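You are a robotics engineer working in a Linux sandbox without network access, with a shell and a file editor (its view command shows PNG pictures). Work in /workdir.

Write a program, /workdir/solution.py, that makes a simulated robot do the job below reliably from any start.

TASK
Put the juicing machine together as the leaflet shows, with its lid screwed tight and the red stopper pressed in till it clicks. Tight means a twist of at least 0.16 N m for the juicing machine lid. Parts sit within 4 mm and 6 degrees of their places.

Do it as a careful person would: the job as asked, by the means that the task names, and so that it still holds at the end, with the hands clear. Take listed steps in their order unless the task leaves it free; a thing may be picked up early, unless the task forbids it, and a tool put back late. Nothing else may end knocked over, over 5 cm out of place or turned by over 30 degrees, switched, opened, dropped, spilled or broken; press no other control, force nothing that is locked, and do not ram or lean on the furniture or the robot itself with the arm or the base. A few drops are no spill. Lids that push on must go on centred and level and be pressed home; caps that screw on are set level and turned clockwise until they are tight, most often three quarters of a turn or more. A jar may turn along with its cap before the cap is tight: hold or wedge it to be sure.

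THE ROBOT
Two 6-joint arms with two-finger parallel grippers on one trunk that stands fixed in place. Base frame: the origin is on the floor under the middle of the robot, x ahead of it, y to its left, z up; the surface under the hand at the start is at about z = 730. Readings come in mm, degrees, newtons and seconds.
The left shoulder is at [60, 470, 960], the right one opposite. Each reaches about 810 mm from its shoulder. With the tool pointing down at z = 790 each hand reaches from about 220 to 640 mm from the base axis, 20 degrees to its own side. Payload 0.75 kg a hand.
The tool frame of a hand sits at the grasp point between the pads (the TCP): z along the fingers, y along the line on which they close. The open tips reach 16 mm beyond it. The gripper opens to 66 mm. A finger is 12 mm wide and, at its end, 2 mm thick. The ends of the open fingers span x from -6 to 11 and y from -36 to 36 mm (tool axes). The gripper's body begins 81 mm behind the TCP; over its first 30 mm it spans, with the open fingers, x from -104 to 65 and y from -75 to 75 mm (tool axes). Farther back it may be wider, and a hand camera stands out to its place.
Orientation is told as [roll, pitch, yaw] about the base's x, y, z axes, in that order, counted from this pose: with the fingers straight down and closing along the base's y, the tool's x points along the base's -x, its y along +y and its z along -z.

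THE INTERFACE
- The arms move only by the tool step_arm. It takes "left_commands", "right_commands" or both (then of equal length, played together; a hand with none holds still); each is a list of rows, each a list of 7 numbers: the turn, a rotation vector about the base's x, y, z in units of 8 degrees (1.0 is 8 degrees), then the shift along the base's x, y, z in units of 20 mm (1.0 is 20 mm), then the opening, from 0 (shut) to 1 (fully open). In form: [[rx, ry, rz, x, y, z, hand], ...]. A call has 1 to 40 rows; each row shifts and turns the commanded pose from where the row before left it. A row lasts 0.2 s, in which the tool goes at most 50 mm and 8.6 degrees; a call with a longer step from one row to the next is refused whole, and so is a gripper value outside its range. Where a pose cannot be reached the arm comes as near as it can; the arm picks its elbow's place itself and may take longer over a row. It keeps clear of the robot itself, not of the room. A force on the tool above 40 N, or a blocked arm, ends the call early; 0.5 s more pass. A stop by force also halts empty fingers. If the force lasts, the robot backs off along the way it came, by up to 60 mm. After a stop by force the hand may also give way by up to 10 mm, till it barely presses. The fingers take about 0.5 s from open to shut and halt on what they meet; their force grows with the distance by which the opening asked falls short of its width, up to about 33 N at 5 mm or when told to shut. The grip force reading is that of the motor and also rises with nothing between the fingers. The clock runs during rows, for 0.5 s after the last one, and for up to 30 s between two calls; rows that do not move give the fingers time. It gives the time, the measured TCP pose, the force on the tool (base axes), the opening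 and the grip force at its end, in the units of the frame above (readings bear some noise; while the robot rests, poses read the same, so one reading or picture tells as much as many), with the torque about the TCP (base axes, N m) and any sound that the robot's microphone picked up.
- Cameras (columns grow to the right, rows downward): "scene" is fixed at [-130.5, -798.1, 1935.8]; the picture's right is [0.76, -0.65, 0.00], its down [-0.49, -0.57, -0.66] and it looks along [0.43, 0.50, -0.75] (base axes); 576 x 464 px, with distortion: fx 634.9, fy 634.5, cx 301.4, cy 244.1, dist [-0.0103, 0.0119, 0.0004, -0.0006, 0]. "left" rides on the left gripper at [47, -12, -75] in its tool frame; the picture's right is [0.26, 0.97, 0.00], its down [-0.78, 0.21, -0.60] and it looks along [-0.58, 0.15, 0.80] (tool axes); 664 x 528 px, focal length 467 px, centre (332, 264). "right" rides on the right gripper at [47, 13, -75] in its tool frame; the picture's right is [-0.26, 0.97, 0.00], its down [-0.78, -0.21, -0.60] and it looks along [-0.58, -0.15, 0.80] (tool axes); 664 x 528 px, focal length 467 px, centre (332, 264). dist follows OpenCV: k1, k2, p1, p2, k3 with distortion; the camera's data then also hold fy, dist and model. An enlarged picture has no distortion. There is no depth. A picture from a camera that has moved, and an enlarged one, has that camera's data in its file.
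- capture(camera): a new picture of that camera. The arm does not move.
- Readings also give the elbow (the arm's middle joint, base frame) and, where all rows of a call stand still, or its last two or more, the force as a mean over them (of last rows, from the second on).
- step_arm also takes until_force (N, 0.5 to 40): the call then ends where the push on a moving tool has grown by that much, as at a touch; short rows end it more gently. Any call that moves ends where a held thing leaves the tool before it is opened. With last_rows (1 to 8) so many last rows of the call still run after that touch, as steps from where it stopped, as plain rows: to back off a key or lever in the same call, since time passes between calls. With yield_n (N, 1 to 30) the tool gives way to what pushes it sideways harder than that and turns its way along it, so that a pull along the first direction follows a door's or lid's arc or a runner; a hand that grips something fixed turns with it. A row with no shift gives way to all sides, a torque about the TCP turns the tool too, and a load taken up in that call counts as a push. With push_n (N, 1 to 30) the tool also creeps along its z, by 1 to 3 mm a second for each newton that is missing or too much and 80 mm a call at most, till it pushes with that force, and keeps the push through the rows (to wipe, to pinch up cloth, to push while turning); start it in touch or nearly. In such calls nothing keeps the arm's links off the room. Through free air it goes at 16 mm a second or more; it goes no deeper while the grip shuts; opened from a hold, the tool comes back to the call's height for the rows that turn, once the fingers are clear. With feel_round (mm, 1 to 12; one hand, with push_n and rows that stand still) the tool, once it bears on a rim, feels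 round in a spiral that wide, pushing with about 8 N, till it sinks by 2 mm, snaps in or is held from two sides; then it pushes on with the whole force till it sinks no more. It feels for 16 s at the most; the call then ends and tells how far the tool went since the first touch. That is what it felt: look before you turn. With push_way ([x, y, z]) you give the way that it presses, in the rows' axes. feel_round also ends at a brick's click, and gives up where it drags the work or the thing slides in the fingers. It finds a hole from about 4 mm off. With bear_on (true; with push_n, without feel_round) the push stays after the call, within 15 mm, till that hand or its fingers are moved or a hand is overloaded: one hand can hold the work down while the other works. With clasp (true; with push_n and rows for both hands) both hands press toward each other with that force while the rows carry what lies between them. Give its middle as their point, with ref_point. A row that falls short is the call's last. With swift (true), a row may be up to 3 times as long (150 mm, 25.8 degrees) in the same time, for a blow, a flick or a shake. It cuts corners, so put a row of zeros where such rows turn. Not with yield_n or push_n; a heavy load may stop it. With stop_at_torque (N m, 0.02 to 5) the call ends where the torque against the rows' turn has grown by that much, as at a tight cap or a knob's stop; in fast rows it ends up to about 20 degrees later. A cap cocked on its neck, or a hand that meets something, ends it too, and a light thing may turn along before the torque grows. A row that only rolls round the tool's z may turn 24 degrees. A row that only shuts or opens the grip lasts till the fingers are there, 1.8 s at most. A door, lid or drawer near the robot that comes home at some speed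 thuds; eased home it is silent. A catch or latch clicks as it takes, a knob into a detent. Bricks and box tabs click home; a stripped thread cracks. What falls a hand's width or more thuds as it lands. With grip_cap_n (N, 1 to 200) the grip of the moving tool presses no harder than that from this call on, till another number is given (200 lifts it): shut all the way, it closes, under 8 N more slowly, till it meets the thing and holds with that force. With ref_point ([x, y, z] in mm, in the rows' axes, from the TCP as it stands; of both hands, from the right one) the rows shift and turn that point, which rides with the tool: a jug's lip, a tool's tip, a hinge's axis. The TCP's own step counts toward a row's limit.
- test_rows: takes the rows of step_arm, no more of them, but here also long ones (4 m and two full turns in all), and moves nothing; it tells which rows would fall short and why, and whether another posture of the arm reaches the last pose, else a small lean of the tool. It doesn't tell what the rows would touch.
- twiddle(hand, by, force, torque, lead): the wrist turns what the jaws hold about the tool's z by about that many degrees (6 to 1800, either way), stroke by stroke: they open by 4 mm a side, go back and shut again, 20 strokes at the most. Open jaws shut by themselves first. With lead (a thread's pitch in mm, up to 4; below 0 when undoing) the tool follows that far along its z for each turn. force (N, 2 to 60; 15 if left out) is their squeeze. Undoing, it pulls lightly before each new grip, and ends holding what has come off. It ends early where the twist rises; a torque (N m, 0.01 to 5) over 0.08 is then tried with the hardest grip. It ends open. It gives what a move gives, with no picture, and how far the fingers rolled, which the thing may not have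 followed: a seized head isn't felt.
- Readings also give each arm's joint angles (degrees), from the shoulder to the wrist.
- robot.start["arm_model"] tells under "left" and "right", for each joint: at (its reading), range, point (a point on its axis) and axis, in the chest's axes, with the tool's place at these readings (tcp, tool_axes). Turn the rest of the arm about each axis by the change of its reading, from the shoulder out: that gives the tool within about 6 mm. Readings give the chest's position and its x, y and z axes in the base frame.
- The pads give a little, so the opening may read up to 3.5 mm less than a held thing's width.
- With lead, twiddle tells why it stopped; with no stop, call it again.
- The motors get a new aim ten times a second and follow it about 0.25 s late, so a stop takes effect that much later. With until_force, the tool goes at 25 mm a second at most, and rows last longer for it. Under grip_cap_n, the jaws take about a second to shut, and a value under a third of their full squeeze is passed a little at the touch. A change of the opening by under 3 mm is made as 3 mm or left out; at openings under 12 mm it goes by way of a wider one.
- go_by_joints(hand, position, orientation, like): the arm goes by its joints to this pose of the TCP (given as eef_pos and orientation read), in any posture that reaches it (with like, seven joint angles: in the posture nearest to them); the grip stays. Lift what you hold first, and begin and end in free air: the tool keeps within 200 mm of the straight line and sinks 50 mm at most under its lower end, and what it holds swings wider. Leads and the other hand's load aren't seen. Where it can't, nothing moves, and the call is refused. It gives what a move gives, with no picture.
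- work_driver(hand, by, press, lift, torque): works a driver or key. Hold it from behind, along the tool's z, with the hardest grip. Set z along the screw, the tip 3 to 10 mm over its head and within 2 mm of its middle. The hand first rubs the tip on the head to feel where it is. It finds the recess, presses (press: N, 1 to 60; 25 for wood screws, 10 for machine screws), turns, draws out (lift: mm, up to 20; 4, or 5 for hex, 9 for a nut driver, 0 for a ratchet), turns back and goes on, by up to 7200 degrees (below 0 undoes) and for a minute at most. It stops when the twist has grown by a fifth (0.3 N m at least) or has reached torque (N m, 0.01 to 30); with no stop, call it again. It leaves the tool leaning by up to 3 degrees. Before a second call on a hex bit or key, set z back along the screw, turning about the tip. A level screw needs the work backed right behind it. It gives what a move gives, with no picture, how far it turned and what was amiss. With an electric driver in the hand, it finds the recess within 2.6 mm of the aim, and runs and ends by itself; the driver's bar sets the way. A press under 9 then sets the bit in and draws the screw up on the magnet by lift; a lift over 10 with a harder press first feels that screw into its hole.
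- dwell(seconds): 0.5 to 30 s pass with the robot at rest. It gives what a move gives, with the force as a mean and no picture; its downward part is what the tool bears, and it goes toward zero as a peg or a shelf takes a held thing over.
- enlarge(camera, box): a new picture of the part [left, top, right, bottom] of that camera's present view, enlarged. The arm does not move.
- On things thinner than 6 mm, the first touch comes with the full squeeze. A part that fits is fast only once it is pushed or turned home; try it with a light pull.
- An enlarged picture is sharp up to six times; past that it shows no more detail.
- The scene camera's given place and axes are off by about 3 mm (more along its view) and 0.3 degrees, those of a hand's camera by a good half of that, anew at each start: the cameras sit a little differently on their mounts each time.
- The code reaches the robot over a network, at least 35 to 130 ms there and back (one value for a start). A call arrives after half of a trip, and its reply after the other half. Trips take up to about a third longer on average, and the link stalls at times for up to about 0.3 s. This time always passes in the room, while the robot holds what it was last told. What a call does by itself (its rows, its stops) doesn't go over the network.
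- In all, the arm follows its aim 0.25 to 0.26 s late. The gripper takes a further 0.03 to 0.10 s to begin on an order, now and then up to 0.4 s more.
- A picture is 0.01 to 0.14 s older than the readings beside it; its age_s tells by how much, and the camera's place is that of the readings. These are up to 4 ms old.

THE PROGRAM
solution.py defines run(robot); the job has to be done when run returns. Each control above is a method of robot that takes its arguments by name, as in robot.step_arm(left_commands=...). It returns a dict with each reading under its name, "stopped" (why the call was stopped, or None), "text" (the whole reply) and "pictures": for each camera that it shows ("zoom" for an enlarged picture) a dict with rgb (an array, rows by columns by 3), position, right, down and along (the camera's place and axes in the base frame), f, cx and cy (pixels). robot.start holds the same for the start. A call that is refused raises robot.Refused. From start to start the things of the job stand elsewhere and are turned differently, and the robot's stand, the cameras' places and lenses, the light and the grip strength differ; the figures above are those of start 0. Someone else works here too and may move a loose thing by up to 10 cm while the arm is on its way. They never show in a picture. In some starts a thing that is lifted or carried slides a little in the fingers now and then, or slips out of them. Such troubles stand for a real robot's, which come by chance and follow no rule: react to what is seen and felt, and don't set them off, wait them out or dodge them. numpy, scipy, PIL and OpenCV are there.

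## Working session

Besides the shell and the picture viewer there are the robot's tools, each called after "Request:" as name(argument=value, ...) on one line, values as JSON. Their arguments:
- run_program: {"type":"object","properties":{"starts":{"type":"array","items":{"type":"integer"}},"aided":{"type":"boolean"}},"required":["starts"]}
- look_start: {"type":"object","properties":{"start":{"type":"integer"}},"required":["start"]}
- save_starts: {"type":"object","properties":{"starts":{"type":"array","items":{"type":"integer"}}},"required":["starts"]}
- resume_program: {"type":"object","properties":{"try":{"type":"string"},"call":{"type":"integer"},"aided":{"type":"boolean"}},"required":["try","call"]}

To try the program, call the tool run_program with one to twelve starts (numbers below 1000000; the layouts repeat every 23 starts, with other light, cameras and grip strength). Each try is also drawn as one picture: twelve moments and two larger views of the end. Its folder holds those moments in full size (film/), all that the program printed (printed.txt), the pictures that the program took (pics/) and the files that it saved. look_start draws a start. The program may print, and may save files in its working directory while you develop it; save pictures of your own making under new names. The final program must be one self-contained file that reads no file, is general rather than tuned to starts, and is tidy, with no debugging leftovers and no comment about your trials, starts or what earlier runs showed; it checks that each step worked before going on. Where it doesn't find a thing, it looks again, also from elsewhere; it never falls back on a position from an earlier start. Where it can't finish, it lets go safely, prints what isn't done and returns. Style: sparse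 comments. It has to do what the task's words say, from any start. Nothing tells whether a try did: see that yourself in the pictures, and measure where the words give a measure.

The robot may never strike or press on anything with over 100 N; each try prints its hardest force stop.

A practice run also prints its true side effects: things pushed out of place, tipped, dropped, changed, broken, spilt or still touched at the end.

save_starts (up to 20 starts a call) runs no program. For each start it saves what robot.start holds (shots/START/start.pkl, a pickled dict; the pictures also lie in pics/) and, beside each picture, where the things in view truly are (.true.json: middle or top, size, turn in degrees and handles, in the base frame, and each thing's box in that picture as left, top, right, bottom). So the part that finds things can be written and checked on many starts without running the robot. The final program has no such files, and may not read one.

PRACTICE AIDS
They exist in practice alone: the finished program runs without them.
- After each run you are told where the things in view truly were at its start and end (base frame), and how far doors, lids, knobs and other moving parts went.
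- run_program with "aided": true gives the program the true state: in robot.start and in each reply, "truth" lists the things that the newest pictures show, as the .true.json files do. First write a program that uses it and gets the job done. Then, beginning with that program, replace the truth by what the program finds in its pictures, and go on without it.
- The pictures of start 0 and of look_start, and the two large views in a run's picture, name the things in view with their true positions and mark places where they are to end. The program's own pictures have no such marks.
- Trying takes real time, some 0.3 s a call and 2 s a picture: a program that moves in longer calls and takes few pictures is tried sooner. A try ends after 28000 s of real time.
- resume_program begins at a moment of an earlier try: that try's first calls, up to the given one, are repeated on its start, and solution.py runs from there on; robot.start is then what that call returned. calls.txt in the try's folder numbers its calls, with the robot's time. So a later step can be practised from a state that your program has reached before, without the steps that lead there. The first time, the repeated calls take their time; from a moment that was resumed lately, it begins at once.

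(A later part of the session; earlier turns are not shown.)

```bash
cd /workdir; grep -v -E "look |nudge|reach " runs/074_start4/log.txt | cut -c1-200 | head -70
```

```text
1608 #1161 INJECTED hopper [ 477.3  160.1 1036.5]
1613 #1169    jaws 20.0 -> 20.0 0.0
1615 #1170 INSTALL hopper
1615 #1170  INSPECT hopper
1617 #1171    jaws 66.0 -> 65.9 0.0
1620 #1174   refind hopper 1.00 [391. 180. 759.] tilt 174 shares [0.68 0.65] ev [(0.66, 0.9), (0.64, 1.0)] n [241, 181] | true [392.0, 178.0, 757.0] 174
1628 #1178   SPOT hopper 0.70 ev 0.71/1.00 [391. 178. 757.] tilt 174 miss 1 true tilt 174 
1628 #1178  choose hopper cost inf z at pick [-0.2   0.84  0.5 ] put [ 0.16  0.89 -0.42] [ 328.   14. 1049.]
1628 #1178  MOVE hopper
1628 #1178  choose hopper cost inf z at pick [-0.2   0.84  0.5 ] put [ 0.18  0.89 -0.43] [418. 384. 775.]
1628 #1178  choose hopper cost inf z at pick [-0.2   0.84  0.5 ]
1628 #1178  choose hopper cost inf z at pick [-0.2   0.84  0.5 ] put [ 0.18  0.89 -0.43] [ 238. -336.  770.]
1628 #1178  choose hopper cost inf z at pick [-0.2   0.84  0.5 ]
1628 #1178  choose hopper cost inf z at pick [ 0.19  0.8  -0.57] put [-0.18  0.74  0.64] [438. 390. 734.]
1628 #1178  choose hopper cost 0.1 z at pick [-0.16 -0.68 -0.71]
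1628 #1178  choose hopper cost inf z at pick [ 0.19  0.8  -0.57] put [-0.18  0.74  0.64] [ 258. -330.  729.]
1628 #1178  choose hopper cost inf z at pick [ 0.19  0.8  -0.57]
1633 #1179  PICK left hopper
1633 #1179  APPROACH left hopper
1638 #1182   free hopper 0.63 in base [ 20.3 141. ] z 49.2 | true in base [ 21. 141.] z [-2. 56.] tilt 174 yaw 44
1640 #1183    jaws 18 -> 17.6 0.1
1642 #1186   free hopper 0.52 in base [ 20.4 141.1] z 49.3 | true in base [ 21. 141.] z [-2. 56.] tilt 174 yaw 44
1650 #1192    jaws 0 -> 5.7 33.0
1651 #1195   held hopper 0.41 in base [ 22.  154.9] z 72.7 F [ 2.9 -0.8 -3.1] | true in base [ 23.2 156. ] z [21. 82.] tilt 173 yaw 35
1651 #1195  SET_ASIDE left
1659 #1198   held hopper 0.71 in base [ 97.  361.4] z 79.4 F [-3.8  1.9  1.1] | true in base [ 95.9 362.7] z [  3. 161.] tilt 84 yaw 114
1667 #1204  RELEASE left
1668 #1205    jaws 18 -> 18.1 0.1
1670 #1206  INSPECT hopper
1672 #1207    jaws 66.0 -> 65.9 0.1
1676 #1210   refind hopper 1.00 [470. 353. 758.] tilt 0 shares [0.82 0.83] ev [(0.71, 0.88), (0.8, 1.0)] n [130, 149] | true [471.0, 354.0, 757.0] 0
1683 #1214   SPOT hopper 0.80 ev 0.80/1.00 [470. 353. 757.] tilt 0 miss 1 true tilt 0 
1683 #1214  choose hopper cost 0.0 z at pick [-0.18 -0.65 -0.74] put [-0.32 -0.58 -0.75] [ 399.   82. 1053.]
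1683 #1214  WATCH right hopper
1685 #1215    jaws 66.0 -> 65.9 0.0
1689 #1217  PICK left hopper
1689 #1217  APPROACH left hopper
1692 #1220   free hopper 0.76 in base [103.7 314.8] z 5.6 | true in base [103.  315.6] z [ 5. 49.] tilt 0 yaw 135
1694 #1221    jaws 20 -> 20.0 0.0
1696 #1224   free hopper 0.73 in base [103.7 314.8] z 5.7 | true in base [103.  315.6] z [ 5. 49.] tilt 0 yaw 135
1699 #1226    jaws 0 -> 1.1 32.7
1701 #1229   held hopper 0.66 in base [101.2 316.3] z 34.9 F [ 3.5  0.7 -3.5] | true in base [101.  316.6] z [31. 80.] tilt 2 yaw 132
1701 #1229  LOWER left
1708 #1233   held hopper 0.65 in base [-5.9 10.1] z 319.6 off 12.6 z 40.5 tilt 0.6 F [0.7 0.  0.9] | true in base [-3.3 10.4] z [319. 364.] tilt 0 yaw 119
1712 #1238   held hopper 0.65 in base [-0.9 -1.7] z 301.6 off 1.0 z 22.6 tilt 0.3 F [ 5.5 -3.8  1.1] | true in base [ 1.5 -1.7] z [302. 346.] tilt 0 yaw 119
1724 #1251   held hopper 0.66 in base [-1.   0.1] z 280.1 off 1.5 z 1.2 tilt 0.3 F [-3.3  1.7 -2.7] | true in base [1.5 0.3] z [280. 325.] tilt 0 yaw 119
1724 #1251  RELEASE left
1726 #1252    jaws 20 -> 20.0 0.1
1728 #1253  LOCATE hopper
1728 #1256   free hopper 0.68 in base [-1.3 -0.3] z 278.6 off 1.2 z -0.4 tilt 0.3 | true in base [1.5 0.3] z [279. 323.] tilt 0 yaw 119
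1728 #1256   TRUTH hopper: true in base [1.5 0.3] z [279. 323.] tilt 0 yaw 119;
1728 #1256 CHECKPOINT hopper
1728 #1256 CHECKPOINT end
1728 #1256 cpu 16 mem 235
```

View /workdir/runs/074_start4/film.png

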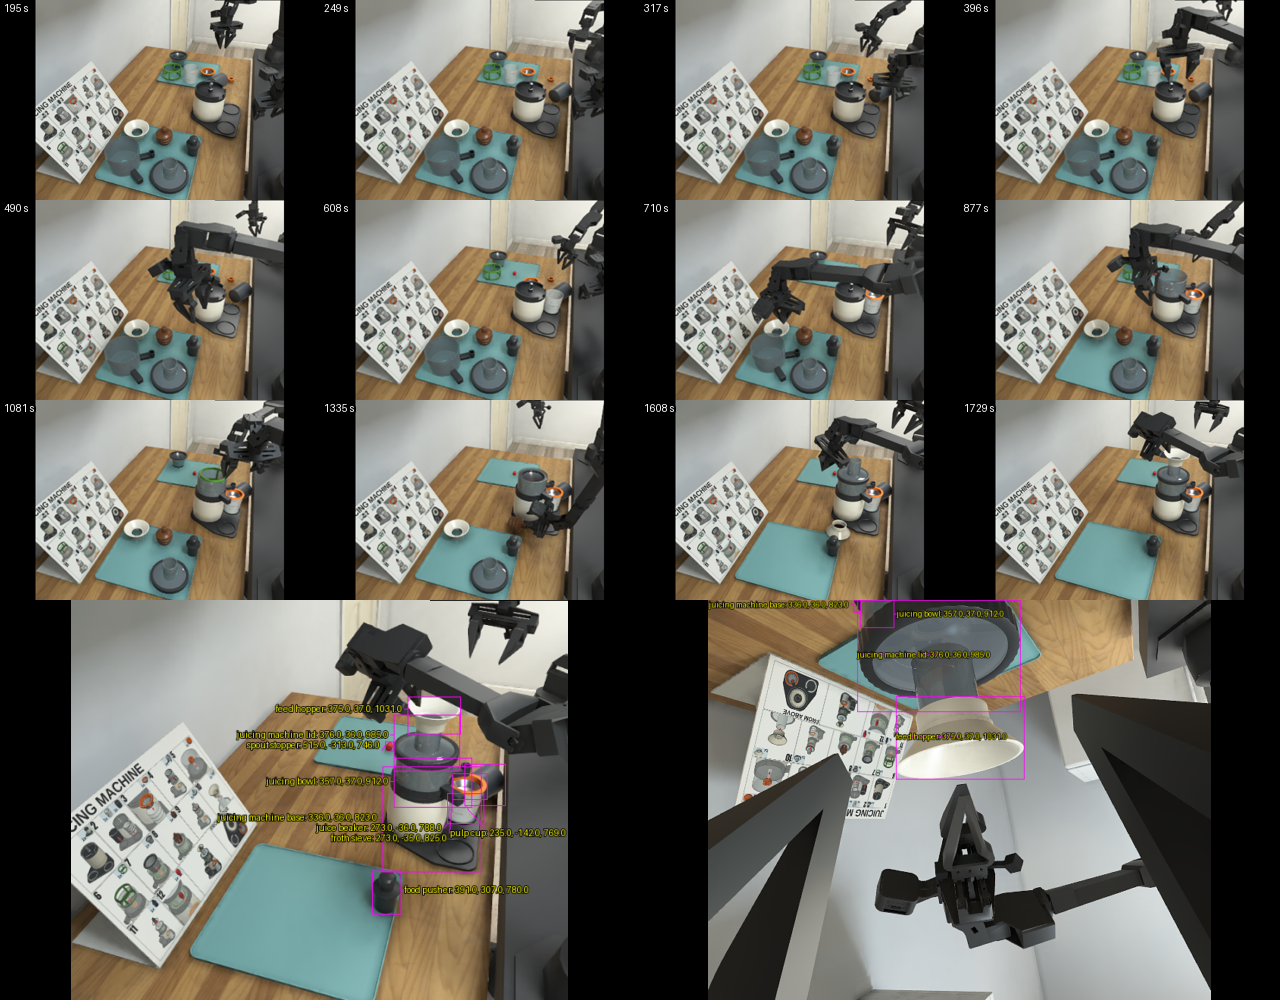

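Request:
resume_program(try="071_start2", call=1076, aided=true)

```text
start 2: the program ran to its end; ended at 1703 s after 227 calls; force stops 0; side effects: none; picture: runs/075_start2/film.png
truly, at the start (base frame, mm): juicing machine base middle [553.0, 98.0, 823.0], turned -92.0 degrees; pulp cup middle [538.0, -353.0, 782.0], turned -82.0 degrees; juice beaker middle [511.0, -155.0, 782.0], turned -82.0 degrees; froth sieve middle [440.0, -265.0, 750.0], turned -82.0 degrees; juicing bowl middle [607.0, 502.0, 777.0], turned -92.0 degrees; shaft seal middle [297.0, -203.0, 740.0], turned -174.0 degrees; wiper cage middle [638.0, -163.0, 766.0], turned -82.0 degrees; strainer basket middle [689.0, -335.0, 772.0], turned -69.0 degrees; juicing auger middle [505.0, 350.0, 775.0], turned -92.0 degrees; feed hopper middle [630.0, 346.0, 757.0], turned -92.0 degrees; food pusher middle [403.0, 374.0, 780.0], turned -92.0 degrees; juicing machine lid middle [441.0, 516.0, 775.0], turned -92.0 degrees; spout stopper middle [293.0, -292.0, 741.0], turned 140.0 degrees; juicing machine fittings tray middle [549.0, -250.0, 734.0], turned -82.0 degrees
truly, at the end (base frame, mm): juicing machine base middle [331.0, 43.0, 823.0], turned -93.0 degrees; pulp cup middle [271.0, 117.0, 789.0], turned 18.0 degrees; juice beaker middle [263.0, -24.0, 788.0], turned -149.0 degrees; froth sieve middle [264.0, -24.0, 825.0], turned -24.0 degrees; juicing bowl middle [351.0, 43.0, 912.0], turned -95.0 degrees; feed hopper middle [690.0, 232.0, 752.0], turned -124.0 degrees; food pusher middle [403.0, 374.0, 780.0], turned -92.0 degrees; juicing machine lid middle [370.0, 41.0, 985.0], turned 32.0 degrees; spout stopper middle [293.0, -292.0, 741.0], turned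 140.0 degrees
```

Request:
resume_program(try="071_start8", call=220, aided=true)

```text
start 8: the program ran to its end; ended at 415 s after 99 calls; force stops 0; side effects: none; picture: runs/076_start8/film.png
truly, at the start (base frame, mm): juicing machine base middle [486.0, -56.0, 823.0], turned -87.0 degrees; pulp cup middle [492.0, -472.0, 782.0], turned -87.0 degrees; juice beaker middle [480.0, -272.0, 782.0], turned -87.0 degrees; froth sieve middle [401.0, -377.0, 750.0], turned -87.0 degrees; juicing bowl middle [569.0, 331.0, 777.0], turned -90.0 degrees; shaft seal middle [379.0, -268.0, 744.0], turned -87.0 degrees; wiper cage middle [606.0, -290.0, 766.0], turned -87.0 degrees; strainer basket middle [615.0, -439.0, 772.0], turned -87.0 degrees; juicing auger middle [473.0, 175.0, 775.0], turned -90.0 degrees; feed hopper middle [598.0, 175.0, 757.0], turned -90.0 degrees; food pusher middle [349.0, 202.0, 780.0], turned -119.0 degrees; juicing machine lid middle [403.0, 338.0, 775.0], turned -90.0 degrees; spout stopper middle [267.0, -266.0, 741.0], turned 88.0 degrees; juicing machine parts tray middle [495.0, 265.0, 734.0], turned -90.0 degrees; juicing machine fittings tray middle [511.0, -371.0, 734.0], turned -87.0 degrees
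truly, at the end (base frame, mm): juicing machine base middle [324.0, -42.0, 823.0], turned -96.0 degrees; pulp cup middle [267.0, 38.0, 789.0], turned 109.0 degrees; juice beaker middle [253.0, -107.0, 788.0], turned 102.0 degrees; froth sieve middle [252.0, -106.0, 825.0], turned 108.0 degrees; juicing bowl middle [569.0, 331.0, 777.0], turned -90.0 degrees; shaft seal middle [379.0, -268.0, 744.0], turned -87.0 degrees; wiper cage middle [606.0, -290.0, 766.0], turned -87.0 degrees; strainer basket middle [615.0, -440.0, 772.0], turned -87.0 degrees; juicing auger middle [473.0, 175.0, 775.0], turned -90.0 degrees; feed hopper middle [598.0, 175.0, 757.0], turned -90.0 degrees; food pusher middle [349.0, 202.0, 780.0], turned -119.0 degrees; juicing machine lid middle [403.0, 338.0, 775.0], turned -90.0 degrees; juicing machine parts tray middle [495.0, 265.0, 734.0], turned -90.0 degrees; juicing machine fittings tray middle [511.0, -371.0, 734.0], turned -87.0 degrees
```

```bash
cd /workdir; for d in runs/075_start2 runs/076_start8; do echo == $d; grep -v -E "look |nudge|reach |roll |jaws" $d/log.txt | cut -c1-190 | head -48; done
```

```text
== runs/075_start2
1368 #1077 INJECTED lid [ 441.4  182.2 1056.7]
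1375 #1086 INSTALL lid
1375 #1086  INSPECT lid
1381 #1090   refind lid 0.00 [441. 182. 770.] tilt 0 shares [0. 0.] ev [(-0.09, 1.0), (-0.08, 1.0)] n [402, 425] | true [600.0, 277.0, 778.0] 120
1385 #1093   refind lid 0.00 [441. 182. 770.] tilt 0 shares [0.34 0.  ] ev [(-0.09, 1.0), (-0.08, 1.0)] n [344, 425] | true [600.0, 277.0, 778.0] 120
1390 #1096   refind lid 1.00 [399.  -9. 792.] tilt 118 shares [0.88 0.  ] ev [(0.03, 0.7), (0.07, 0.8)] n [10, 40] | true [600.0, 277.0, 778.0] 120
1395 #1099   SPOT lid -0.05 ev -0.09/1.00 [399.  -9. 792.] tilt 118 miss 350 true tilt 120 
1399 #1102   refind lid 1.00 [599. 277. 775.] tilt 120 shares [0.36 0.53] ev [(0.34, 1.0), (0.46, 1.0)] n [268, 354] | true [600.0, 277.0, 778.0] 120
1406 #1106   SPOT lid 0.39 ev 0.34/1.00 [600. 276. 775.] tilt 120 miss 3 true tilt 120 
1410 #1109   refind lid 0.00 [285. 113. 770.] tilt 0 shares [0. 0.] ev [(0.0, 1.0), (0.08, 1.0)] n [240, 237] | true [600.0, 277.0, 778.0] 120
1415 #1112   refind lid 0.00 [285. 293. 770.] tilt 0 shares [0. 0.] ev [(-0.1, 1.0), (-0.1, 1.0)] n [319, 412] | true [600.0, 277.0, 778.0] 120
1421 #1115   refind lid 0.00 [645. 113. 770.] tilt 0 shares [0.24 0.  ] ev [(-0.09, 1.0), (-0.08, 1.0)] n [356, 400] | true [600.0, 277.0, 778.0] 120
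1426 #1118   refind lid 1.00 [601. 275. 773.] tilt 120 shares [0.38 0.52] ev [(0.33, 1.0), (0.46, 1.0)] n [315, 371] | true [600.0, 277.0, 778.0] 120
1432 #1122   SPOT lid 0.39 ev 0.33/1.00 [602. 274. 774.] tilt 120 miss 5 true tilt 120 
1436 #1126   refind lid 1.00 [502.  16. 784.] tilt 125 shares [0.4 0. ] ev [(0.27, 1.0), (-0.0, 0.1)] n [303, 35] | true [600.0, 277.0, 778.0] 120
1443 #1130   SPOT lid 0.01 ev -0.01/1.00 [502.  16. 784.] tilt 125 miss 279 true tilt 120 
1446 #1133   refind lid 0.00 [465. 473. 770.] tilt 0 shares [0. 0.] ev [(-0.06, 1.0), (-0.07, 1.0)] n [316, 370] | true [600.0, 277.0, 778.0] 120
1452 #1136   refind lid 0.00 [285. -67. 770.] tilt 0 shares [0. 0.] ev [(-0.11, 1.0), (0.0, 0.04)] n [226, 0] | true [600.0, 277.0, 778.0] 120
1458 #1139   refind lid 1.00 [783. -82. 776.] tilt 124 shares [0.  0.5] ev [(0.03, 1.0), (0.21, 0.6)] n [291, 167] | true [600.0, 277.0, 778.0] 120
1462 #1141   SPOT lid -0.02 ev -0.03/0.99 [782. -82. 776.] tilt 124 miss 403 true tilt 120 
1465 #1144   refind lid 0.00 [285. 473. 770.] tilt 0 shares [0.17 0.23] ev [(-0.09, 1.0), (-0.1, 1.0)] n [323, 387] | true [600.0, 277.0, 778.0] 120
1471 #1147   refind lid 0.00 [645. 473. 770.] tilt 0 shares [0. 0.] ev [(-0.04, 1.0), (-0.04, 1.0)] n [323, 369] | true [600.0, 277.0, 778.0] 120
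1476 #1150   refind lid 0.00 [ 465. -247.  770.] tilt 0 shares [0.   0.25] ev [(-0.06, 1.0), (-0.05, 1.0)] n [316, 292] | true [600.0, 277.0, 778.0] 120
1482 #1153   refind lid 1.00 [ 388. -119.  775.] tilt 133 shares [0.   0.55] ev [(-0.08, 1.0), (0.12, 0.84)] n [235, 56] | true [600.0, 277.0, 778.0] 120
1489 #1157   SPOT lid -0.04 ev -0.07/1.00 [ 388. -119.  775.] tilt 133 miss 450 true tilt 120 
1492 #1160   refind lid 0.00 [ 645. -247.  770.] tilt 0 shares [0.   0.34] ev [(-0.02, 1.0), (-0.05, 1.0)] n [319, 375] | true [600.0, 277.0, 778.0] 120
1497 #1163   refind lid 1.00 [ 591. -474.  770.] tilt 125 shares [0.44 0.  ] ev [(0.24, 1.0), (-0.02, 1.0)] n [276, 261] | true [600.0, 277.0, 778.0] 120
1505 #1167   SPOT lid 0.00 ev -0.04/1.00 [ 591. -475.  770.] tilt 125 miss 752 true tilt 120 
1509 #1170   refind lid 0.00 [ 285. -427.  770.] tilt 0 shares [0. 0.] ev [(-0.1, 1.0), (-0.09, 1.0)] n [316, 401] | true [600.0, 277.0, 778.0] 120
1515 #1173   refind lid 1.00 [ 763. -368.  771.] tilt 122 shares [0.   0.39] ev [(0.09, 1.0), (0.24, 1.0)] n [314, 399] | true [600.0, 277.0, 778.0] 120
1522 #1177   SPOT lid 0.04 ev 0.11/1.00 [ 763. -368.  771.] tilt 122 miss 665 true tilt 120 
1525 #1180   refind lid 0.00 [ 465. -607.  770.] tilt 0 shares [0. 0.] ev [(-0.09, 1.0), (-0.08, 1.0)] n [317, 397] | true [600.0, 277.0, 778.0] 120
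1530 #1183   refind lid 0.00 [ 285. -607.  770.] tilt 0 shares [0. 0.] ev [(-0.08, 1.0), (-0.04, 1.0)] n [319, 391] | true [600.0, 277.0, 778.0] 120
1536 #1186   refind lid 0.00 [ 645. -607.  770.] tilt 0 shares [0. 0.] ev [(-0.08, 1.0), (-0.07, 1.0)] n [347, 405] | true [600.0, 277.0, 778.0] 120
1541 #1189   refind lid 1.00 [600. 272. 775.] tilt 120 shares [0.37 0.5 ] ev [(0.33, 1.0), (0.44, 1.0)] n [358, 373] | true [600.0, 277.0, 778.0] 120
1548 #1193   SPOT lid 0.39 ev 0.34/1.00 [601. 272. 775.] tilt 120 miss 6 true tilt 120 
1548 #1193  choose lid cost inf z at pick [0.28 0.21 0.94] put [-0.97 -0.17 -0.18] [ 379.   43. 1015.]
1548 #1193  MOVE lid
1548 #1193  choose lid cost inf z at pick [0.28 0.21 0.94] put [-0.96 -0.22 -0.17] [551. 392. 801.]
1548 #1193  choose lid cost inf z at pick [0.28 0.21 0.94]
1548 #1193  choose lid cost inf z at pick [0.28 0.21 0.94] put [-0.96 -0.22 -0.17] [ 491. -298.  801.]
1548 #1193  choose lid cost inf z at pick [0.28 0.21 0.94]
1548 #1193  choose lid cost inf z at pick [0.76 0.56 0.34] put [-0.75 -0.17  0.64] [563. 326. 733.]
1548 #1193  choose lid cost 0.1 z at pick [ 0.14  0.1  -0.99]
1548 #1193  choose lid cost inf z at pick [0.76 0.56 0.34] put [-0.75 -0.17  0.64] [ 503. -364.  733.]
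1548 #1193  choose lid cost inf z at pick [0.76 0.56 0.34]
1552 #1194  PICK left lid
1552 #1194  APPROACH left lid
== runs/076_start8
 288 #221 INJECTED sieve [ 228.3 -129.4  915.9]
 295 #230 INSTALL sieve
 295 #230   pull [-37.  33.   0.] 60.7 base [362.6 -46.5 729.7] -5.5 true [361. -46.] -6.0 [array([-0.1, -1.1, -1.3]), array([ 0.5,  0. , -2. ])]
 295 #230   pull [10.  1.  0.] 0.7 base [362.6 -46.5 729.7] -5.5 true [361. -46.] -6.0 [array([-0.1, -1.1, -1.3]), array([ 0.5,  0. , -2. ])]
 295 #230  INSPECT sieve
 299 #234   refind sieve 0.00 [ 242. -122.  757.] tilt 0 shares [0.   0.32] ev [(0.19, 1.0), (-0.1, 1.0)] n [239, 198] | true [285.0, -233.0, 754.0] 169
 302 #237   refind sieve 1.00 [ 286. -233.  749.] tilt 170 shares [0.43 0.23] ev [(0.49, 1.0), (0.25, 1.0)] n [185, 209] | true [285.0, -233.0, 754.0] 169
 302 #237   refind stopper 0.00 [ 280. -286.  734.] tilt 90 shares [0.   0.29] ev [(-0.1, 1.0), (-0.36, 1.0)] n [36, 25] | true [280.0, -286.0, 741.0] 73
 312 #241   SPOT sieve 0.45 ev 0.47/1.00 [ 286. -235.  751.] tilt 171 miss 3 true tilt 169 
 312 #241  choose sieve cost inf z at pick [ 0.12 -0.71  0.7 ] put [-0.23 -0.79 -0.57] [ 294. -111.  843.]
 312 #241  MOVE sieve
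 312 #241  choose sieve cost inf z at pick [ 0.12 -0.71  0.7 ] put [-0.15 -0.81 -0.57] [297. 271. 763.]
 312 #241  choose sieve cost inf z at pick [ 0.12 -0.71  0.7 ]
 312 #241  choose sieve cost inf z at pick [ 0.12 -0.71  0.7 ] put [-0.15 -0.81 -0.57] [ 477. -359.  768.]
 312 #241  choose sieve cost inf z at pick [ 0.12 -0.71  0.7 ]
 312 #241  choose sieve cost inf z at pick [ 0.14 -0.85 -0.51] put [-0.14 -0.75  0.64] [257. 278. 726.]
 312 #241  choose sieve cost inf z at pick [ 0.14 -0.85 -0.51]
 312 #241  choose sieve cost inf z at pick [ 0.14 -0.85 -0.51] put [-0.14 -0.75  0.64] [ 437. -352.  731.]
 312 #241  choose sieve cost 0.2 z at pick [-0.11  0.64 -0.76]
 318 #242  PICK right sieve
 318 #242  APPROACH right sieve
 322 #245   free sieve 0.62 in base [ -56.7 -193.6] z 38.3 | true in base [ -56.3 -194. ] z [-3. 51.] tilt 169 yaw 139
 326 #249   free sieve 0.36 in base [ -56.8 -193.7] z 38.4 | true in base [ -56.3 -194. ] z [-3. 51.] tilt 169 yaw 139
 332 #254   held sieve 0.45 in base [ -58.1 -198.3] z 62.0 F [ 1.7  1.3 -3.2] | true in base [ -56.9 -198.1] z [19. 74.] tilt 169 yaw 140
 332 #254  SET_ASIDE right
 339 #257   held sieve 0.78 in base [ 101.2 -307.6] z 63.9 F [-2.2 -1.2  1. ] | true in base [ 102.5 -308.1] z [  6. 136.] tilt 72 yaw 87
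 347 #263  RELEASE right
 350 #265  INSPECT sieve
 355 #268   refind sieve 1.00 [ 472. -349.  750.] tilt 0 shares [0.81 0.78] ev [(0.6, 1.0), (0.66, 1.0)] n [213, 200] | true [473.0, -349.0, 750.0] 0
 357 #271   SPOT sieve 0.71 ev 0.58/1.00 [ 472. -348.  751.] tilt 0 miss 1 true tilt 0 
 357 #271  choose sieve cost 0.6 z at pick [-0. -0. -1.] put [ 0. -0. -1.] [219. -84. 847.]
 357 #271  WATCH left sieve
 364 #273  PICK right sieve
 364 #273  APPROACH right sieve
 370 #276   free sieve 0.81 in base [ 140.4 -289. ] z 4.1 | true in base [ 142.8 -289.7] z [ 5. 36.] tilt 0 yaw 19
 374 #281   free sieve 0.79 in base [ 140.4 -289. ] z 4.2 | true in base [ 142.8 -289.7] z [ 5. 36.] tilt 0 yaw 19
 380 #287   held sieve 0.79 in base [ 143.6 -290.4] z 29.1 F [ 2.3 -0.4 -3.1] | true in base [ 145.9 -290.4] z [26. 66.] tilt 4 yaw 15
 380 #287  LOWER right
 390 #292   held sieve 0.76 in base [-109.8  -84.8] z 126.7 off 14.2 z 47.6 tilt 0.4 F [0.6 1.2 0.9] | true in base [-108.   -84.8] z [127. 159.] tilt 0 yaw -156
 396 #298   held sieve 0.78 in base [-104.7  -72.7] z 95.8 off 1.5 z 16.6 tilt 0.9 F [ 1.2  1.4 -0.4] | true in base [-103.2  -73.3] z [ 96. 128.] tilt 1 yaw -155
 410 #314   held sieve 0.79 in base [-103.5  -70.8] z 80.3 off 0.7 z 1.0 tilt 0.7 F [-0.3 -1.  -1.6] | true in base [-102.4  -71.2] z [ 80. 113.] tilt 1 yaw -156
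 410 #314  RELEASE right
 414 #316  LOCATE sieve
 414 #319   free sieve 0.76 in base [-103.6  -70.9] z 79.6 off 0.8 z 0.3 tilt 0.1 | true in base [-102.4  -71.2] z [ 80. 111.] tilt 0 yaw -156
 414 #319   TRUTH sieve: true in base [-102.4  -71.2] z [ 80. 111.] tilt 0 yaw -156;
 414 #319 CHECKPOINT sieve
 414 #319 CHECKPOINT end
 414 #319 cpu 18 mem 255
```

```bash
cd /workdir; cat dev/p4_world.py dev/p5_motion.py
```

```text
# ---------------------------------------------------------------- what is where

UPPER_ARM, FOREARM, WRIST = 305.9, 300.0, 200.0
JOINT_RANGE = np.array([(-170, 170), (-85, 78), (19, 160), (-168, 168), (20, 122), (-171, 171)])
SAG = np.array([0, -0.6, 0.15, 0, -1.0, 0])
FULL_GAP = 66.0
STRAY = spread(1.3, 0.25)
SEEN, FOUND, PLAIN = 0.25, 0.35, 0.5  # shares of a thing's edges that a picture bears out


class Body:
    """A thing or camera with an estimated pose. Its six unknowns are a twist in its parent's axes."""

    def __init__(self, world, name, shape=None):
        self.name, self.shape = name, shape
        self.unknowns = world.allot(self, 6)
        self.parent = self.local = self.grip = None
        self.vague = self.fallen = False

    @property
    def pose(self):
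        return self.parent.pose @ self.local if self.parent else self.local

    @property
    def place(self):
        return self.pose[:3, 3]

    @property
    def middle(self):
        return carry(self.pose, self.shape.middle)

    @property
    def lying(self):
        return tilt_of(self.pose) > 45

    def slope(self):
        """How the pose in the room moves with the unknowns of the whole world."""
        if not self.parent:
            return self.unknowns
        above = self.parent.pose
        return both(above[:3, :3]) @ self.unknowns + lever(self.place - above[:3, 3]) @ self.parent.slope()

    def absorb(self, change):
        if self.local is not None:
            self.local = twisted(self.local, self.unknowns @ change)


class Arm:
    """An arm whose joints are off their readings by fixed angles, and whose hand strays a little besides.

    Each joint's aim is its reading plus the lag, which friction or a push takes up, plus the sag.
    """

    def __init__(self, world, name, side):
        self.name, self.side = name, side
        self.shoulder = np.array([60.0, 470.0 * side, 960.0])
        self.unknowns = world.allot(self, 12)
        self.offsets, self.stray, self.lag = np.zeros((3, 6))
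        self.sag, self.read, self.pose, self.load = SAG, None, None, None
        self.gap, self.opening = FULL_GAP, 1.0

    def joints(self, poses):
        wrist = poses[..., :3, 3] - WRIST * poses[..., :3, 2] - self.shoulder
        cos = ((wrist ** 2).sum(-1) - UPPER_ARM ** 2 - FOREARM ** 2) / (2 * UPPER_ARM * FOREARM)
        bend = np.arccos(np.clip(cos, -1, 1))
        lift = np.arctan2(np.hypot(wrist[..., 0], wrist[..., 1]), wrist[..., 2]) \
            - np.arctan2(FOREARM * np.sin(bend), UPPER_ARM + FOREARM * np.cos(bend))
        waist = np.arctan2(wrist[..., 1], wrist[..., 0])
        rest = about("y", -(lift + bend) / DEG) @ about("z", -waist / DEG) @ poses[..., :3, :3]
        return np.stack([waist, lift, bend, np.arctan2(rest[..., 1, 2], rest[..., 0, 2]),
                         np.arccos(np.clip(rest[..., 2, 2], -1, 1)),
                         np.arctan2(rest[..., 2, 1], -rest[..., 2, 0])], -1) / DEG

    def chain(self, joints):
        """The frames after each of the six joints; the last one is the tool's."""
        frames, pose = [], frame(self.shoulder)
        for i, length in enumerate((0, 0, UPPER_ARM, 0, FOREARM, WRIST)):
            pose = pose @ frame((0, 0, length), about("zyyzyz"[i], joints[..., i]))
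            frames.append(pose)
        return frames

    def refresh(self):
        self.frames = self.chain(self.joints(self.read) + self.offsets)
        self.pose = twisted(self.frames[5], self.stray)
        self.place = self.pose[:3, 3]

    def reading_for(self, pose):
        return self.chain(self.joints(twisted(pose, -self.stray)) - self.offsets)[5]

    def slack(self, poses):
        """Degrees left to the nearest joint limit; below zero the pose is out of reach."""
        joints = self.joints(poses) - self.offsets
        return np.minimum(joints - JOINT_RANGE[:, 0], JOINT_RANGE[:, 1] - joints).min(-1)

    def jacobian(self):
        axes = np.array([pose[:3, i] for pose, i in zip(self.frames, (2, 1, 1, 2, 1, 2))])
        arms = self.place - np.array([pose[:3, 3] for pose in self.frames])
        return np.r_[np.cross(axes, arms).T, axes.T] * DEG

    def slope(self):
        return np.c_[self.jacobian(), np.eye(6)] @ self.unknowns

    def absorb(self, change):
        change = self.unknowns @ change
        self.offsets, self.stray = self.offsets + change[:6], self.stray + change[6:]
        self.refresh()

    def solids(self, pose=None):
        pose, frames = (self.pose, self.frames) if pose is None else (pose, self.chain(self.joints(pose)))
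        fingers = [(shape, pose @ frame((0, side * self.gap / 2, 0))) for side, shape in FINGERS.items()]
        return fingers + [(PALM, pose), (LINK, frames[3]), (LINK, frames[1])]


class World:
    """The Kalman filter over arms, cameras and things, and the looks that feed it."""
    UNKNOWNS = 2 * 12 + (3 + len(SHAPES) + 1) * 6

    def __init__(self, robot):
        self.robot, self.rng = robot, np.random.default_rng(0)
        self.members, self.used, self.heard, self.seen = [], 0, "", set()
        self.covariance = np.zeros((self.UNKNOWNS, self.UNKNOWNS))
        self.arms = {name: Arm(self, name, side) for name, side in (("left", 1), ("right", -1))}
        self.things = {name: Body(self, name, shape) for name, shape in SHAPES.items() if name != "tray"}
        self.things.update({name: Body(self, name, SHAPES["tray"]) for name in ("left tray", "right tray")})
        self.cameras = {name: Body(self, name) for name in ("scene", "left", "right")}
        self.lenses = {name: Picture(robot.start["pictures"][name]) for name in self.cameras}
        self.note(robot.start)
        self.put(self.cameras["scene"], self.lenses["scene"].pose, np.r_[3, 3, 6, np.full(3, 0.3 * DEG)])
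        for name, arm in self.arms.items():
            self.add_noise(arm.unknowns.T, np.r_[1.2, 1.0, 1.2, 2.6, 2.0, 3.5, STRAY])
            mount = arm.pose @ inverse(arm.read) @ self.lenses[name].pose
            self.put(self.cameras[name], mount, np.r_[1.5, 1.5, 3, np.full(3, 0.17 * DEG)], arm)
        self.mounts = {name: camera.local for name, camera in self.cameras.items()}

    def allot(self, member, count):
        self.members.append(member)
        self.used += count
        return np.eye(self.UNKNOWNS)[self.used - count:self.used]

    def other(self, arm):
        return next(other for other in self.arms.values() if other is not arm)

    def add_noise(self, ways, sigma):
        self.covariance += (ways * sigma) @ (ways * sigma).T

    def absorb(self, change):
        for member in self.members:
            member.absorb(change)

    def note(self, reply):
        self.heard += str(reply.get("heard", ""))
        for name, arm in self.arms.items():
            if name + "_eef_pos" in reply:
                axes = Rotation.from_euler("xyz", reply[name + "_orientation"], degrees=True).as_matrix()
                arm.gap, arm.force = reply[name + "_finger_gap"], np.array(reply[name + "_force"])
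                self.moved(arm, frame(reply[name + "_eef_pos"], axes @ DOWN_POSE))

    def moved(self, arm, read):
        if arm.read is not None:
            way = norm(twist_between(arm.read, read) / spread(200, 50))
            kept = np.exp(-way)
            fading = np.eye(self.UNKNOWNS) - (1 - kept) * arm.unknowns[6:].T @ arm.unknowns[6:]
            self.covariance = fading @ self.covariance @ fading.T
            self.add_noise(arm.unknowns.T, np.r_[np.full(6, 0.03 * np.sqrt(way)), STRAY * np.sqrt(1 - kept ** 2)])
            arm.stray = arm.stray * kept
        arm.read = read
        arm.refresh()

    def put(self, body, pose, sigma, parent=None):
        """Starts the estimate of a body afresh."""
        body.parent, body.local = parent, inverse(parent.pose) @ pose if parent else pose
        others = np.eye(self.UNKNOWNS) - body.unknowns.T @ body.unknowns
        self.covariance = others @ self.covariance @ others
        self.loosen(body, sigma)

    def loosen(self, body, sigma, pivot=None):
        """Adds doubt in the axes and about the origin of the pivot, a pose in the body's parent."""
        pivot = body.local if pivot is None else pivot
        body.vague = body.vague or max(sigma[:3]) >= 1
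        self.add_noise(body.unknowns.T @ lever(body.local[:3, 3] - pivot[:3, 3]) @ both(pivot[:3, :3]), sigma)

    def relative_slope(self, body, other):
        if not other:
            return body.slope()
        return both(other.pose[:3, :3]).T @ (body.slope() - lever(body.place - other.place) @ other.slope())

    def attach(self, body, parent):
        """From now on the body rides with the parent; None is the room."""
        pose, slope = body.pose, self.relative_slope(body, parent)
        change = np.eye(self.UNKNOWNS) + body.unknowns.T @ (slope - body.unknowns)
        self.covariance = change @ self.covariance @ change.T
        body.parent, body.local = parent, inverse(parent.pose) @ pose if parent else pose

    def clicked(self):
        return "click" in self.heard or "snap" in self.heard

    def known(self):
        return [body for body in self.things.values() if body.local is not None]

    def screens(self):
        robot = [(STAND, frame())] + [solid for arm in self.arms.values() for solid in arm.solids()]
        return [(body.shape, body.pose) for body in self.known()] + robot

    def shoot(self, name, point=None, width=None):
        """A new picture; with a point, enlarged until it is that wide there."""
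        lens, reply = self.lenses[name], None
        if point is not None:
            pixel, depth = lens.project(self.cameras[name].pose, point)
            half = lens.size / 2 * np.clip(width * lens.f / max(depth, 1) / lens.size[1], 1 / 6, 1)
            if half[0] < 0.4 * lens.size[0]:
                pixel = np.clip(pixel, half, lens.size - half)
                reply = self.robot.enlarge(camera=name, box=[int(v) for v in np.r_[pixel - half, pixel + half]])
        picture = Picture(reply["pictures"]["zoom"] if reply else self.robot.capture(camera=name)["pictures"][name])
        picture.camera = self.cameras[name]
        if name in self.arms:
            self.moved(self.arms[name], picture.pose @ inverse(self.mounts[name]))
        return picture

    def edges(self, picture, bodies):
        edges = Edges(picture, picture.camera.pose, [(body.shape, body.pose) for body in bodies], self.screens())
        motion = edges.by_eye @ picture.camera.slope()
        for owner, body in enumerate(bodies):
            mine = edges.owner == owner
            motion[mine] += edges.by_body[mine] @ body.slope()
        return edges, motion

    def fit(self, picture, bodies):
        """Updates the filter from the edges of these bodies. Returns the share found for each that should show."""
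        edges, motion = self.edges(picture, bodies)
        missed = {body: 0.0 for i, body in enumerate(bodies) if (edges.owner == i).sum() >= 12}
        if not missed:
            return {}
        scale = np.sqrt(np.abs(np.diag(self.covariance))) + 1e-5
        sizes, ways = np.linalg.eigh(self.covariance / np.outer(scale, scale))
        root = scale[:, None] * ways * np.sqrt(np.maximum(sizes, 0))
        flat = motion.reshape(-1, self.UNKNOWNS) @ root
        sizes, ways = np.linalg.eigh(flat.T @ flat)
        root = root @ ways[:, sizes > min(0.01, sizes.max() / 2)]
        motion, zero = motion @ root, np.zeros(root.shape[1])
        fits = sorted((settle(picture, edges, motion, start, zero)
                       for start in search(picture, edges, motion, self.rng)), key=lambda fit: -fit[3])
        values, information, support, merit = fits[0]
        rate = np.einsum("ni,nik->nk", edges.normals, motion) / np.maximum(3, 1.2 * edges.scale)[:, None]
        rival = max([fit[3] for fit in fits if np.mean((rate @ (fit[0] - values)) ** 2) > 1], default=-9)
        contrast = np.array([body.shape.contrast for body in bodies])
        if (support / contrast[edges.owner]).mean() < 0.2 or merit < 3 or merit - rival < 0.1 * merit + 1:
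            return missed
        self.absorb(root @ values)
        for _ in range(4):
            if np.abs(motion @ values).max() < 12:
                break
            edges, motion = self.edges(picture, bodies)
            if len(motion) < 12:
                return missed
            motion, zero = motion @ root, zero - values
            values, information, support, merit = settle(picture, edges, motion, 0 * zero, zero, (3, 2, 1.4, 1, 0.8), 8)
            self.absorb(root @ values)
        self.covariance -= root @ (np.eye(len(values)) - np.linalg.inv(information)) @ root.T
        return {body: support[edges.owner == i].mean() / contrast[i]
                for i, body in enumerate(bodies) if (edges.owner == i).sum() >= 12}

    def look(self, name, point=None, width=None):
        """Takes a picture and fits it: first all well-known things together, then the vague ones singly."""
        self.picture = self.shoot(name, point, width)
        for body in self.known():
            self.loosen(body, spread(0.04, (0.02, 0.02, 0)))
        vague = sorted((body for body in self.known() if body.vague), key=lambda body: -body.shape.size)
        found = self.fit(self.picture, [body for body in self.known() if not body.vague])
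        for body in vague:
            found.update(self.fit(self.picture, [body]))
            body.vague = found.get(body, 0) < SEEN
        self.seen.update(body for body in found if found[body] >= SEEN)
        return found
# ---------------------------------------------------------------- moving

CAMERA = Shape([Hull(box((30, 65), (-25, 25), (-100, -65)))])
LEAFLET = Shape([Hull(box((205, 210), (-260, 220), (0, 260)))])
SKIN_STEP = 5.0
EASY_RANGE = JOINT_RANGE + [(10, -10), (10, -10), (17, -10), (10, -10), (10, -10), (10, -10)]
OUT_OF_REACH = "out of reach"
STIFFNESS = np.array([1170, 2400, 3700, 1100, 3000, 170])  # N mm for each degree that a joint lags


class Failure(Exception):
    """A step did not work out."""


class Missing(Failure):
    """A thing is nowhere on the table."""


class Blocked(Failure):
    """A hand cannot get to where it is wanted."""


def length_of(start, end):
    twist = twist_between(start, end)
    return max(norm(twist[:3]), norm(twist[3:]) / DEG * 5)


def beyond(across, above):
    """The distance from a block, given how far a point lies past its side and past its top."""
    return np.hypot(np.maximum(across, 0), np.maximum(above, 0)) + np.minimum(np.maximum(across, above), 0)


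class Space:
    """The room as one arm has to mind it, with its jaws at some gap and with some load."""

    def __init__(self, world, arm, ignore=(), gap=None, busy=()):
        self.arm, other = arm, world.other(arm)
        fine = [(body.shape, body.pose) for body in world.known()
                if body not in ignore and body.parent is not arm and "tray" not in body.name]
        coarse = [] if other in ignore else other.solids() + [solid for pose in busy for solid in other.solids(pose)]
        tray = world.things["left tray"]
        if tray.local is not None:
            coarse.append((LEAFLET, tray.pose))
        self.tree = cKDTree(np.concatenate([carry(pose, shape.skin(SKIN_STEP)) for shape, pose in fine]
                                           + [carry(pose, shape.skin(14.0)) for shape, pose in coarse]),
                            balanced_tree=False, compact_nodes=False)
        gap = arm.gap if gap is None else gap
        self.hand = np.concatenate([shape.skin(7.0) + (0, side * gap / 2, 0) for side, shape in FINGERS.items()]
                                   + [PALM.skin(11.0), CAMERA.skin(11.0)])
        if arm.load and arm.load not in ignore:
            self.hand = np.r_[self.hand, carry(arm.load.local, arm.load.shape.skin(8.0))]

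    def clearance(self, joints, enough=30.0):
        frames = self.arm.chain(np.atleast_2d(joints))
        points = np.concatenate([carry_all(frames[5], self.hand), carry_all(frames[3], LINK.skin(25.0))], 1)
        distance = self.tree.query(points, distance_upper_bound=enough)[0]
        x, y, z = np.moveaxis(points, 2, 0)
        stand = beyond(x - STAND_FRONT, z - STAND_TOP)
        pedestal = beyond(np.hypot(x - 60, np.abs(y) - 470) - 120, z - 880)
        return np.minimum(np.min([distance, z - TABLE + 3, stand, pedestal], axis=(0, 2)), enough)

    def cost(self, *stations, margin=16.0):
        """How awkward each way of working is, given the tool poses that it takes; infinite if it cannot be done."""
        slack = np.min([self.arm.slack(poses) for poses in stations], axis=0)
        cost = np.where(slack > 2, (np.maximum(14 - slack, 0) / 5) ** 2, np.inf)
        fit = np.isfinite(cost)
        if fit.any():
            clear = np.min([self.clearance(self.arm.joints(poses[fit]), margin) for poses in stations], axis=0)
            squeeze = ((margin - clear) / 5) ** 2 + np.maximum(margin - 11 - clear, 0) ** 2
            cost[fit] += np.where(clear > margin - 14, squeeze, np.inf)
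        return cost

    def swept(self, start, end):
        count = int((np.abs(end - start) * (10, 10, 8, 3, 4, 2.2)).max() / 18) + 2
        return np.linspace(start, end, count)

    def way_out(self, joints, margin):
        """Joint angles that lead straight out of a tight spot, as far as that helps."""
        arm, pose = self.arm, self.arm.chain(joints)[5]
        best = self.clearance(joints, margin)[0], joints[None]
        inward = unit((arm.shoulder - pose[:3, 3]) * (1, 1, 0))
        for way in (UP, -pose[:3, 2], unit(UP + 0.4 * inward), inward):
            if best[0] >= margin:
                break
            poses = shifted(pose, np.arange(0, 170, 12)[:, None] * way)
            path = arm.joints(poses)
            clear = self.clearance(path, margin)
            usable = np.cumprod((clear > clear[0] - 2) & (arm.slack(poses) > min(arm.slack(pose) - 1, 7)))
            last = (clear * usable).argmax()
            if clear[last] > best[0] + 1:
                best = clear[last], path[:last + 1]
        return best[1]

    def route(self, start, end, rng, margin):
        """Joint angles from start to end along which everything keeps clear; None if there are none."""
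        arm = self.arm
        leaving, entering = self.way_out(start, margin), self.way_out(end, margin)
        start, end = leaving[-1], entering[-1]
        ends = self.clearance([start, end], margin)
        between = arm.chain(start + rng.choice([0, 0, 0.25, 0.5, 0.75, 1, 1], (90, 1)) * (end - start))[5]
        back = between[:, :3, 3] - arm.shoulder
        back = -back / np.linalg.norm(back, axis=1)[:, None] * (1, 1, 0) * rng.random((90, 1)) ** 2 * 220
        rise = UP * rng.random((90, 1)) ** 1.5 * 260
        detours = arm.joints(shifted(between, back + rise + rng.normal(0, 20, (90, 3))))
        detours = np.clip(detours - arm.offsets, *EASY_RANGE.T) + arm.offsets
        nodes = np.r_[[start, end], detours[self.clearance(detours, margin) >= margin]]
        cost = np.linalg.norm((nodes[:, None] - nodes) * (3, 3, 2, 1, 1, 0.7), axis=2) + 8
        passed = {}
        for _ in range(250):
            before = dijkstra(cost, indices=1, return_predecessors=True)[1]
            if before[0] < 0:
                break
            path = [0]
            while path[-1] != 1:
                path.append(before[path[-1]])
            for i, j in zip(path, path[1:]):
                if (i, j) not in passed:
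                    sweep = self.swept(nodes[i], nodes[j])
                    steps = np.arange(len(sweep))
                    needed = np.minimum(ends[0] - 1.5 + 2 * steps if i == 0 else margin,
                                        ends[1] - 1.5 + 2 * steps[::-1] if j == 1 else margin)
                    passed[i, j] = (self.clearance(sweep, margin) >= np.minimum(needed, margin)).all()
                if not passed[i, j]:
                    cost[i, j] = cost[j, i] = 0
                    break
            else:
                legs = [self.swept(nodes[i], nodes[j])[1:] for i, j in zip(path, path[1:])]
                return np.concatenate([leaving[1:], *legs, entering[-2::-1]])
        return None


class Mover:
    """Moves the hands to true poses."""

    def __init__(self, world):
        self.world, self.robot = world, world.robot

    def play(self, arm, rows, **options):
        self.world.seen.clear()
        for first in range(0, len(rows), 40):
            reply = self.robot.step_arm(**{arm.name + "_commands": rows[first:first + 40]}, **options)
            self.world.note(reply)
            if OUT_OF_REACH in reply["text"]:
                reply = dict(reply, stopped=OUT_OF_REACH)
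            if reply["stopped"]:
                break
        return reply

    def command(self, arm, aims, rest=1, **options):
        """Sends the joints' aims, one a row, and notes how far the joints end up behind the last one."""
        poses = arm.chain(np.r_[[arm.joints(arm.read) + arm.lag], aims] + arm.sag)[5]
        steps = [twist_between(*pair) for pair in zip(poses, poses[1:])] + [np.zeros(6)] * rest
        reply = self.play(arm, [[*(step[3:] / DEG / 8).tolist(), *(step[:3] / 20).tolist(), arm.opening]
                                for step in steps], **options)
        arm.lag = np.zeros(6) if reply["stopped"] else aims[-1] - arm.joints(arm.read)
        return reply

    def drive(self, arm, path, touching=False, **options):
        """Goes through these joint readings, aiming each joint ahead by what its friction holds back."""
        start, lag, aims = arm.joints(arm.read), arm.lag, []
        steps = np.diff(np.r_[[start], path], axis=0)
        for joints, step in zip(path, steps):
            wrist = arm.chain(joints)[4][:2, 3] - arm.shoulder[:2]
            band = np.array([0.1, 0.33 + 0.001 * norm(wrist), 0.3, 0.18, 0.2, 0.1])
            lag = np.clip(lag + 6 * step, -band, band)
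            aims.append(joints + lag)
        reply = self.command(arm, aims, **options)
        held_up = touching and arm.read[2, 3] > arm.chain(path[-1])[5][2, 3] + 0.5
        if not held_up and not reply["stopped"]:
            # A joint that went one way all along lags by its whole friction band; the rest is sag.
            moved = arm.joints(arm.read) - start
            one_way = (np.abs(moved) > 0.15) & (np.abs(steps).sum(0) < np.abs(steps.sum(0)) + 0.2)
            lag = np.where(one_way, np.sign(moved) * band, np.clip(arm.lag, -band, band))
            arm.sag, arm.lag = arm.sag + arm.lag - lag, lag
        return reply

    def strain(self, arm, pose, force, rows=4):
        """Aims beyond the pose by as much as it takes to exert this force there."""
        now = arm.joints(arm.read)
        lag = arm.joints(arm.reading_for(pose)) - now + force @ arm.jacobian()[:3] / DEG / STIFFNESS
        lag[0] = np.clip(lag[0], -6.5, 6.5)
        rows = max(rows, int(np.abs(lag - arm.lag).max() / 1.5) + 1)
        return self.command(arm, now + np.linspace(arm.lag, lag, rows + 1)[1:])

    def follow(self, arm, poses, speed, **options):
        """Leads the hand through the poses, gently at both ends; speed is in mm a second."""
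        path = [arm.read] + [arm.reading_for(pose) for pose in poses]
        marks = np.cumsum([0] + [length_of(a, b) + 1e-6 for a, b in zip(path, path[1:])])
        count = int(marks[-1] / (0.2 * speed)) + 1
        if count > 2:
            count += 2
        pace = np.minimum(np.minimum(np.arange(count), np.arange(count)[::-1]) + 1, 3)
        joints = []
        for place in np.interp(np.cumsum(pace) / pace.sum() * marks[-1], marks, np.arange(len(path))):
            i = min(int(place), len(path) - 2)
            joints.append(arm.joints(twisted(path[i], twist_between(path[i], path[i + 1]) * (place - i))))
        return self.drive(arm, joints, **options)

    def straight(self, arm, pose, speed=80.0, **options):
        count = int(length_of(arm.pose, pose) / 25) + 1
        twist = twist_between(arm.pose, pose)
        return self.follow(arm, [twisted(arm.pose, twist * (i + 1) / count) for i in range(count)], speed, **options)

    def nudge(self, arm, pose, point, **options):
        """A short move that gets one point right, and spares the large joints small steps as they stick."""
        weigh = lever(point - arm.place) / spread(0.2, 0.7)[:, None]
        rates, miss = weigh @ arm.jacobian(), weigh @ twist_between(arm.pose, pose)
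        moving = np.abs(np.linalg.solve(rates, miss)) >= (0.15, 0.7, 0, 0, 0, 0)
        change = np.linalg.lstsq(rates * moving, miss, rcond=1e-6)[0]
        change /= max(np.abs(change).max() / 8, 1)
        steps = np.linspace(0, change, int(np.abs(change).max() / 2.5) + 2)[1:]
        return self.drive(arm, arm.joints(arm.read) + steps, **options)

    def reach(self, arm, pose, within=1.0, point=None, speed=80.0):
        """Goes straight to the pose, and corrects what the soft joints leave over."""
        if arm.slack(pose) < -3:
            raise Failure(f"the {arm.name} hand cannot reach so far")
        local = np.zeros(3) if point is None else carry(inverse(arm.pose), point)
        if length_of(arm.pose, pose) > 15:
            self.check(arm, self.straight(arm, pose, speed))
        for limit in within + np.array([0, 0, 0, 0, 0.8, 1.6, 2.4]):
            miss = norm((carry(pose, local) - carry(arm.pose, local)) * (1, 1, 0.5))
            if miss < limit and norm(twist_between(arm.pose, pose)[3:]) / DEG < 1 + limit / 2:
                return
            if norm(arm.force) > 22:
                self.relax(arm)
                raise Failure(f"the {arm.name} hand meets something")
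            self.check(arm, self.nudge(arm, pose, carry(arm.pose, local)))
        if norm(arm.place - pose[:3, 3]) > 7:
            raise Failure(f"the {arm.name} hand falls short")

    def travel(self, arm, pose):
        """Goes to the pose round whatever is in the way, the slower the narrower the way is."""
        space = Space(self.world, arm)
        for margin in (18, 18, 13, 13, 9):
            joints = space.route(arm.joints(arm.pose), arm.joints(pose), self.world.rng, margin)
            if joints is not None:
                arm.sag = (arm.sag + SAG) / 2
                reply = self.follow(arm, list(arm.chain(joints)[5]), margin * (7 if arm.load else 9))
                if reply["stopped"] != OUT_OF_REACH:
                    return self.check(arm, reply)
        raise Blocked(f"no free way for the {arm.name} hand")

    def check(self, arm, reply):
        if reply["stopped"]:
            raise Failure(f"the {arm.name} arm was {reply['stopped']}")

    def relax(self, arm):
        """Takes back whatever push the arm exerts, so that it does not spring when let free."""
        self.strain(arm, arm.pose, np.zeros(3), 2)

    def roll(self, arm, step, count, lead=0.0, **options):
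        """Turns the upright hand clockwise by some steps of its last joint; it sinks by the lead for each degree."""
        rate = np.linalg.solve(arm.jacobian(), [0, 0, -lead, 0, 0, 0]) + (0, 0, 0, 0, 0, 1)
        aims = arm.joints(arm.read) + arm.lag + np.arange(1, count + 1)[:, None] * step * rate
        return self.command(arm, aims, **options)

    def jaws(self, arm, gap, **options):
        arm.opening = float(np.clip(gap / FULL_GAP, 0, 1))
        return self.play(arm, [[0] * 6 + [arm.opening]] * 2, **options)


def viewpoint(arm, target, heading, dip, distance):
    """The tool pose from which the hand's camera sees the target between the open fingers."""
    axes = about("z", heading) @ about("y", dip - 60) @ DOWN_POSE
    sight = axes @ unit((-0.5, 0.13 * arm.side, 0.866))
    return frame(target - distance * sight - axes @ (47, -12 * arm.side, -75), axes)
```

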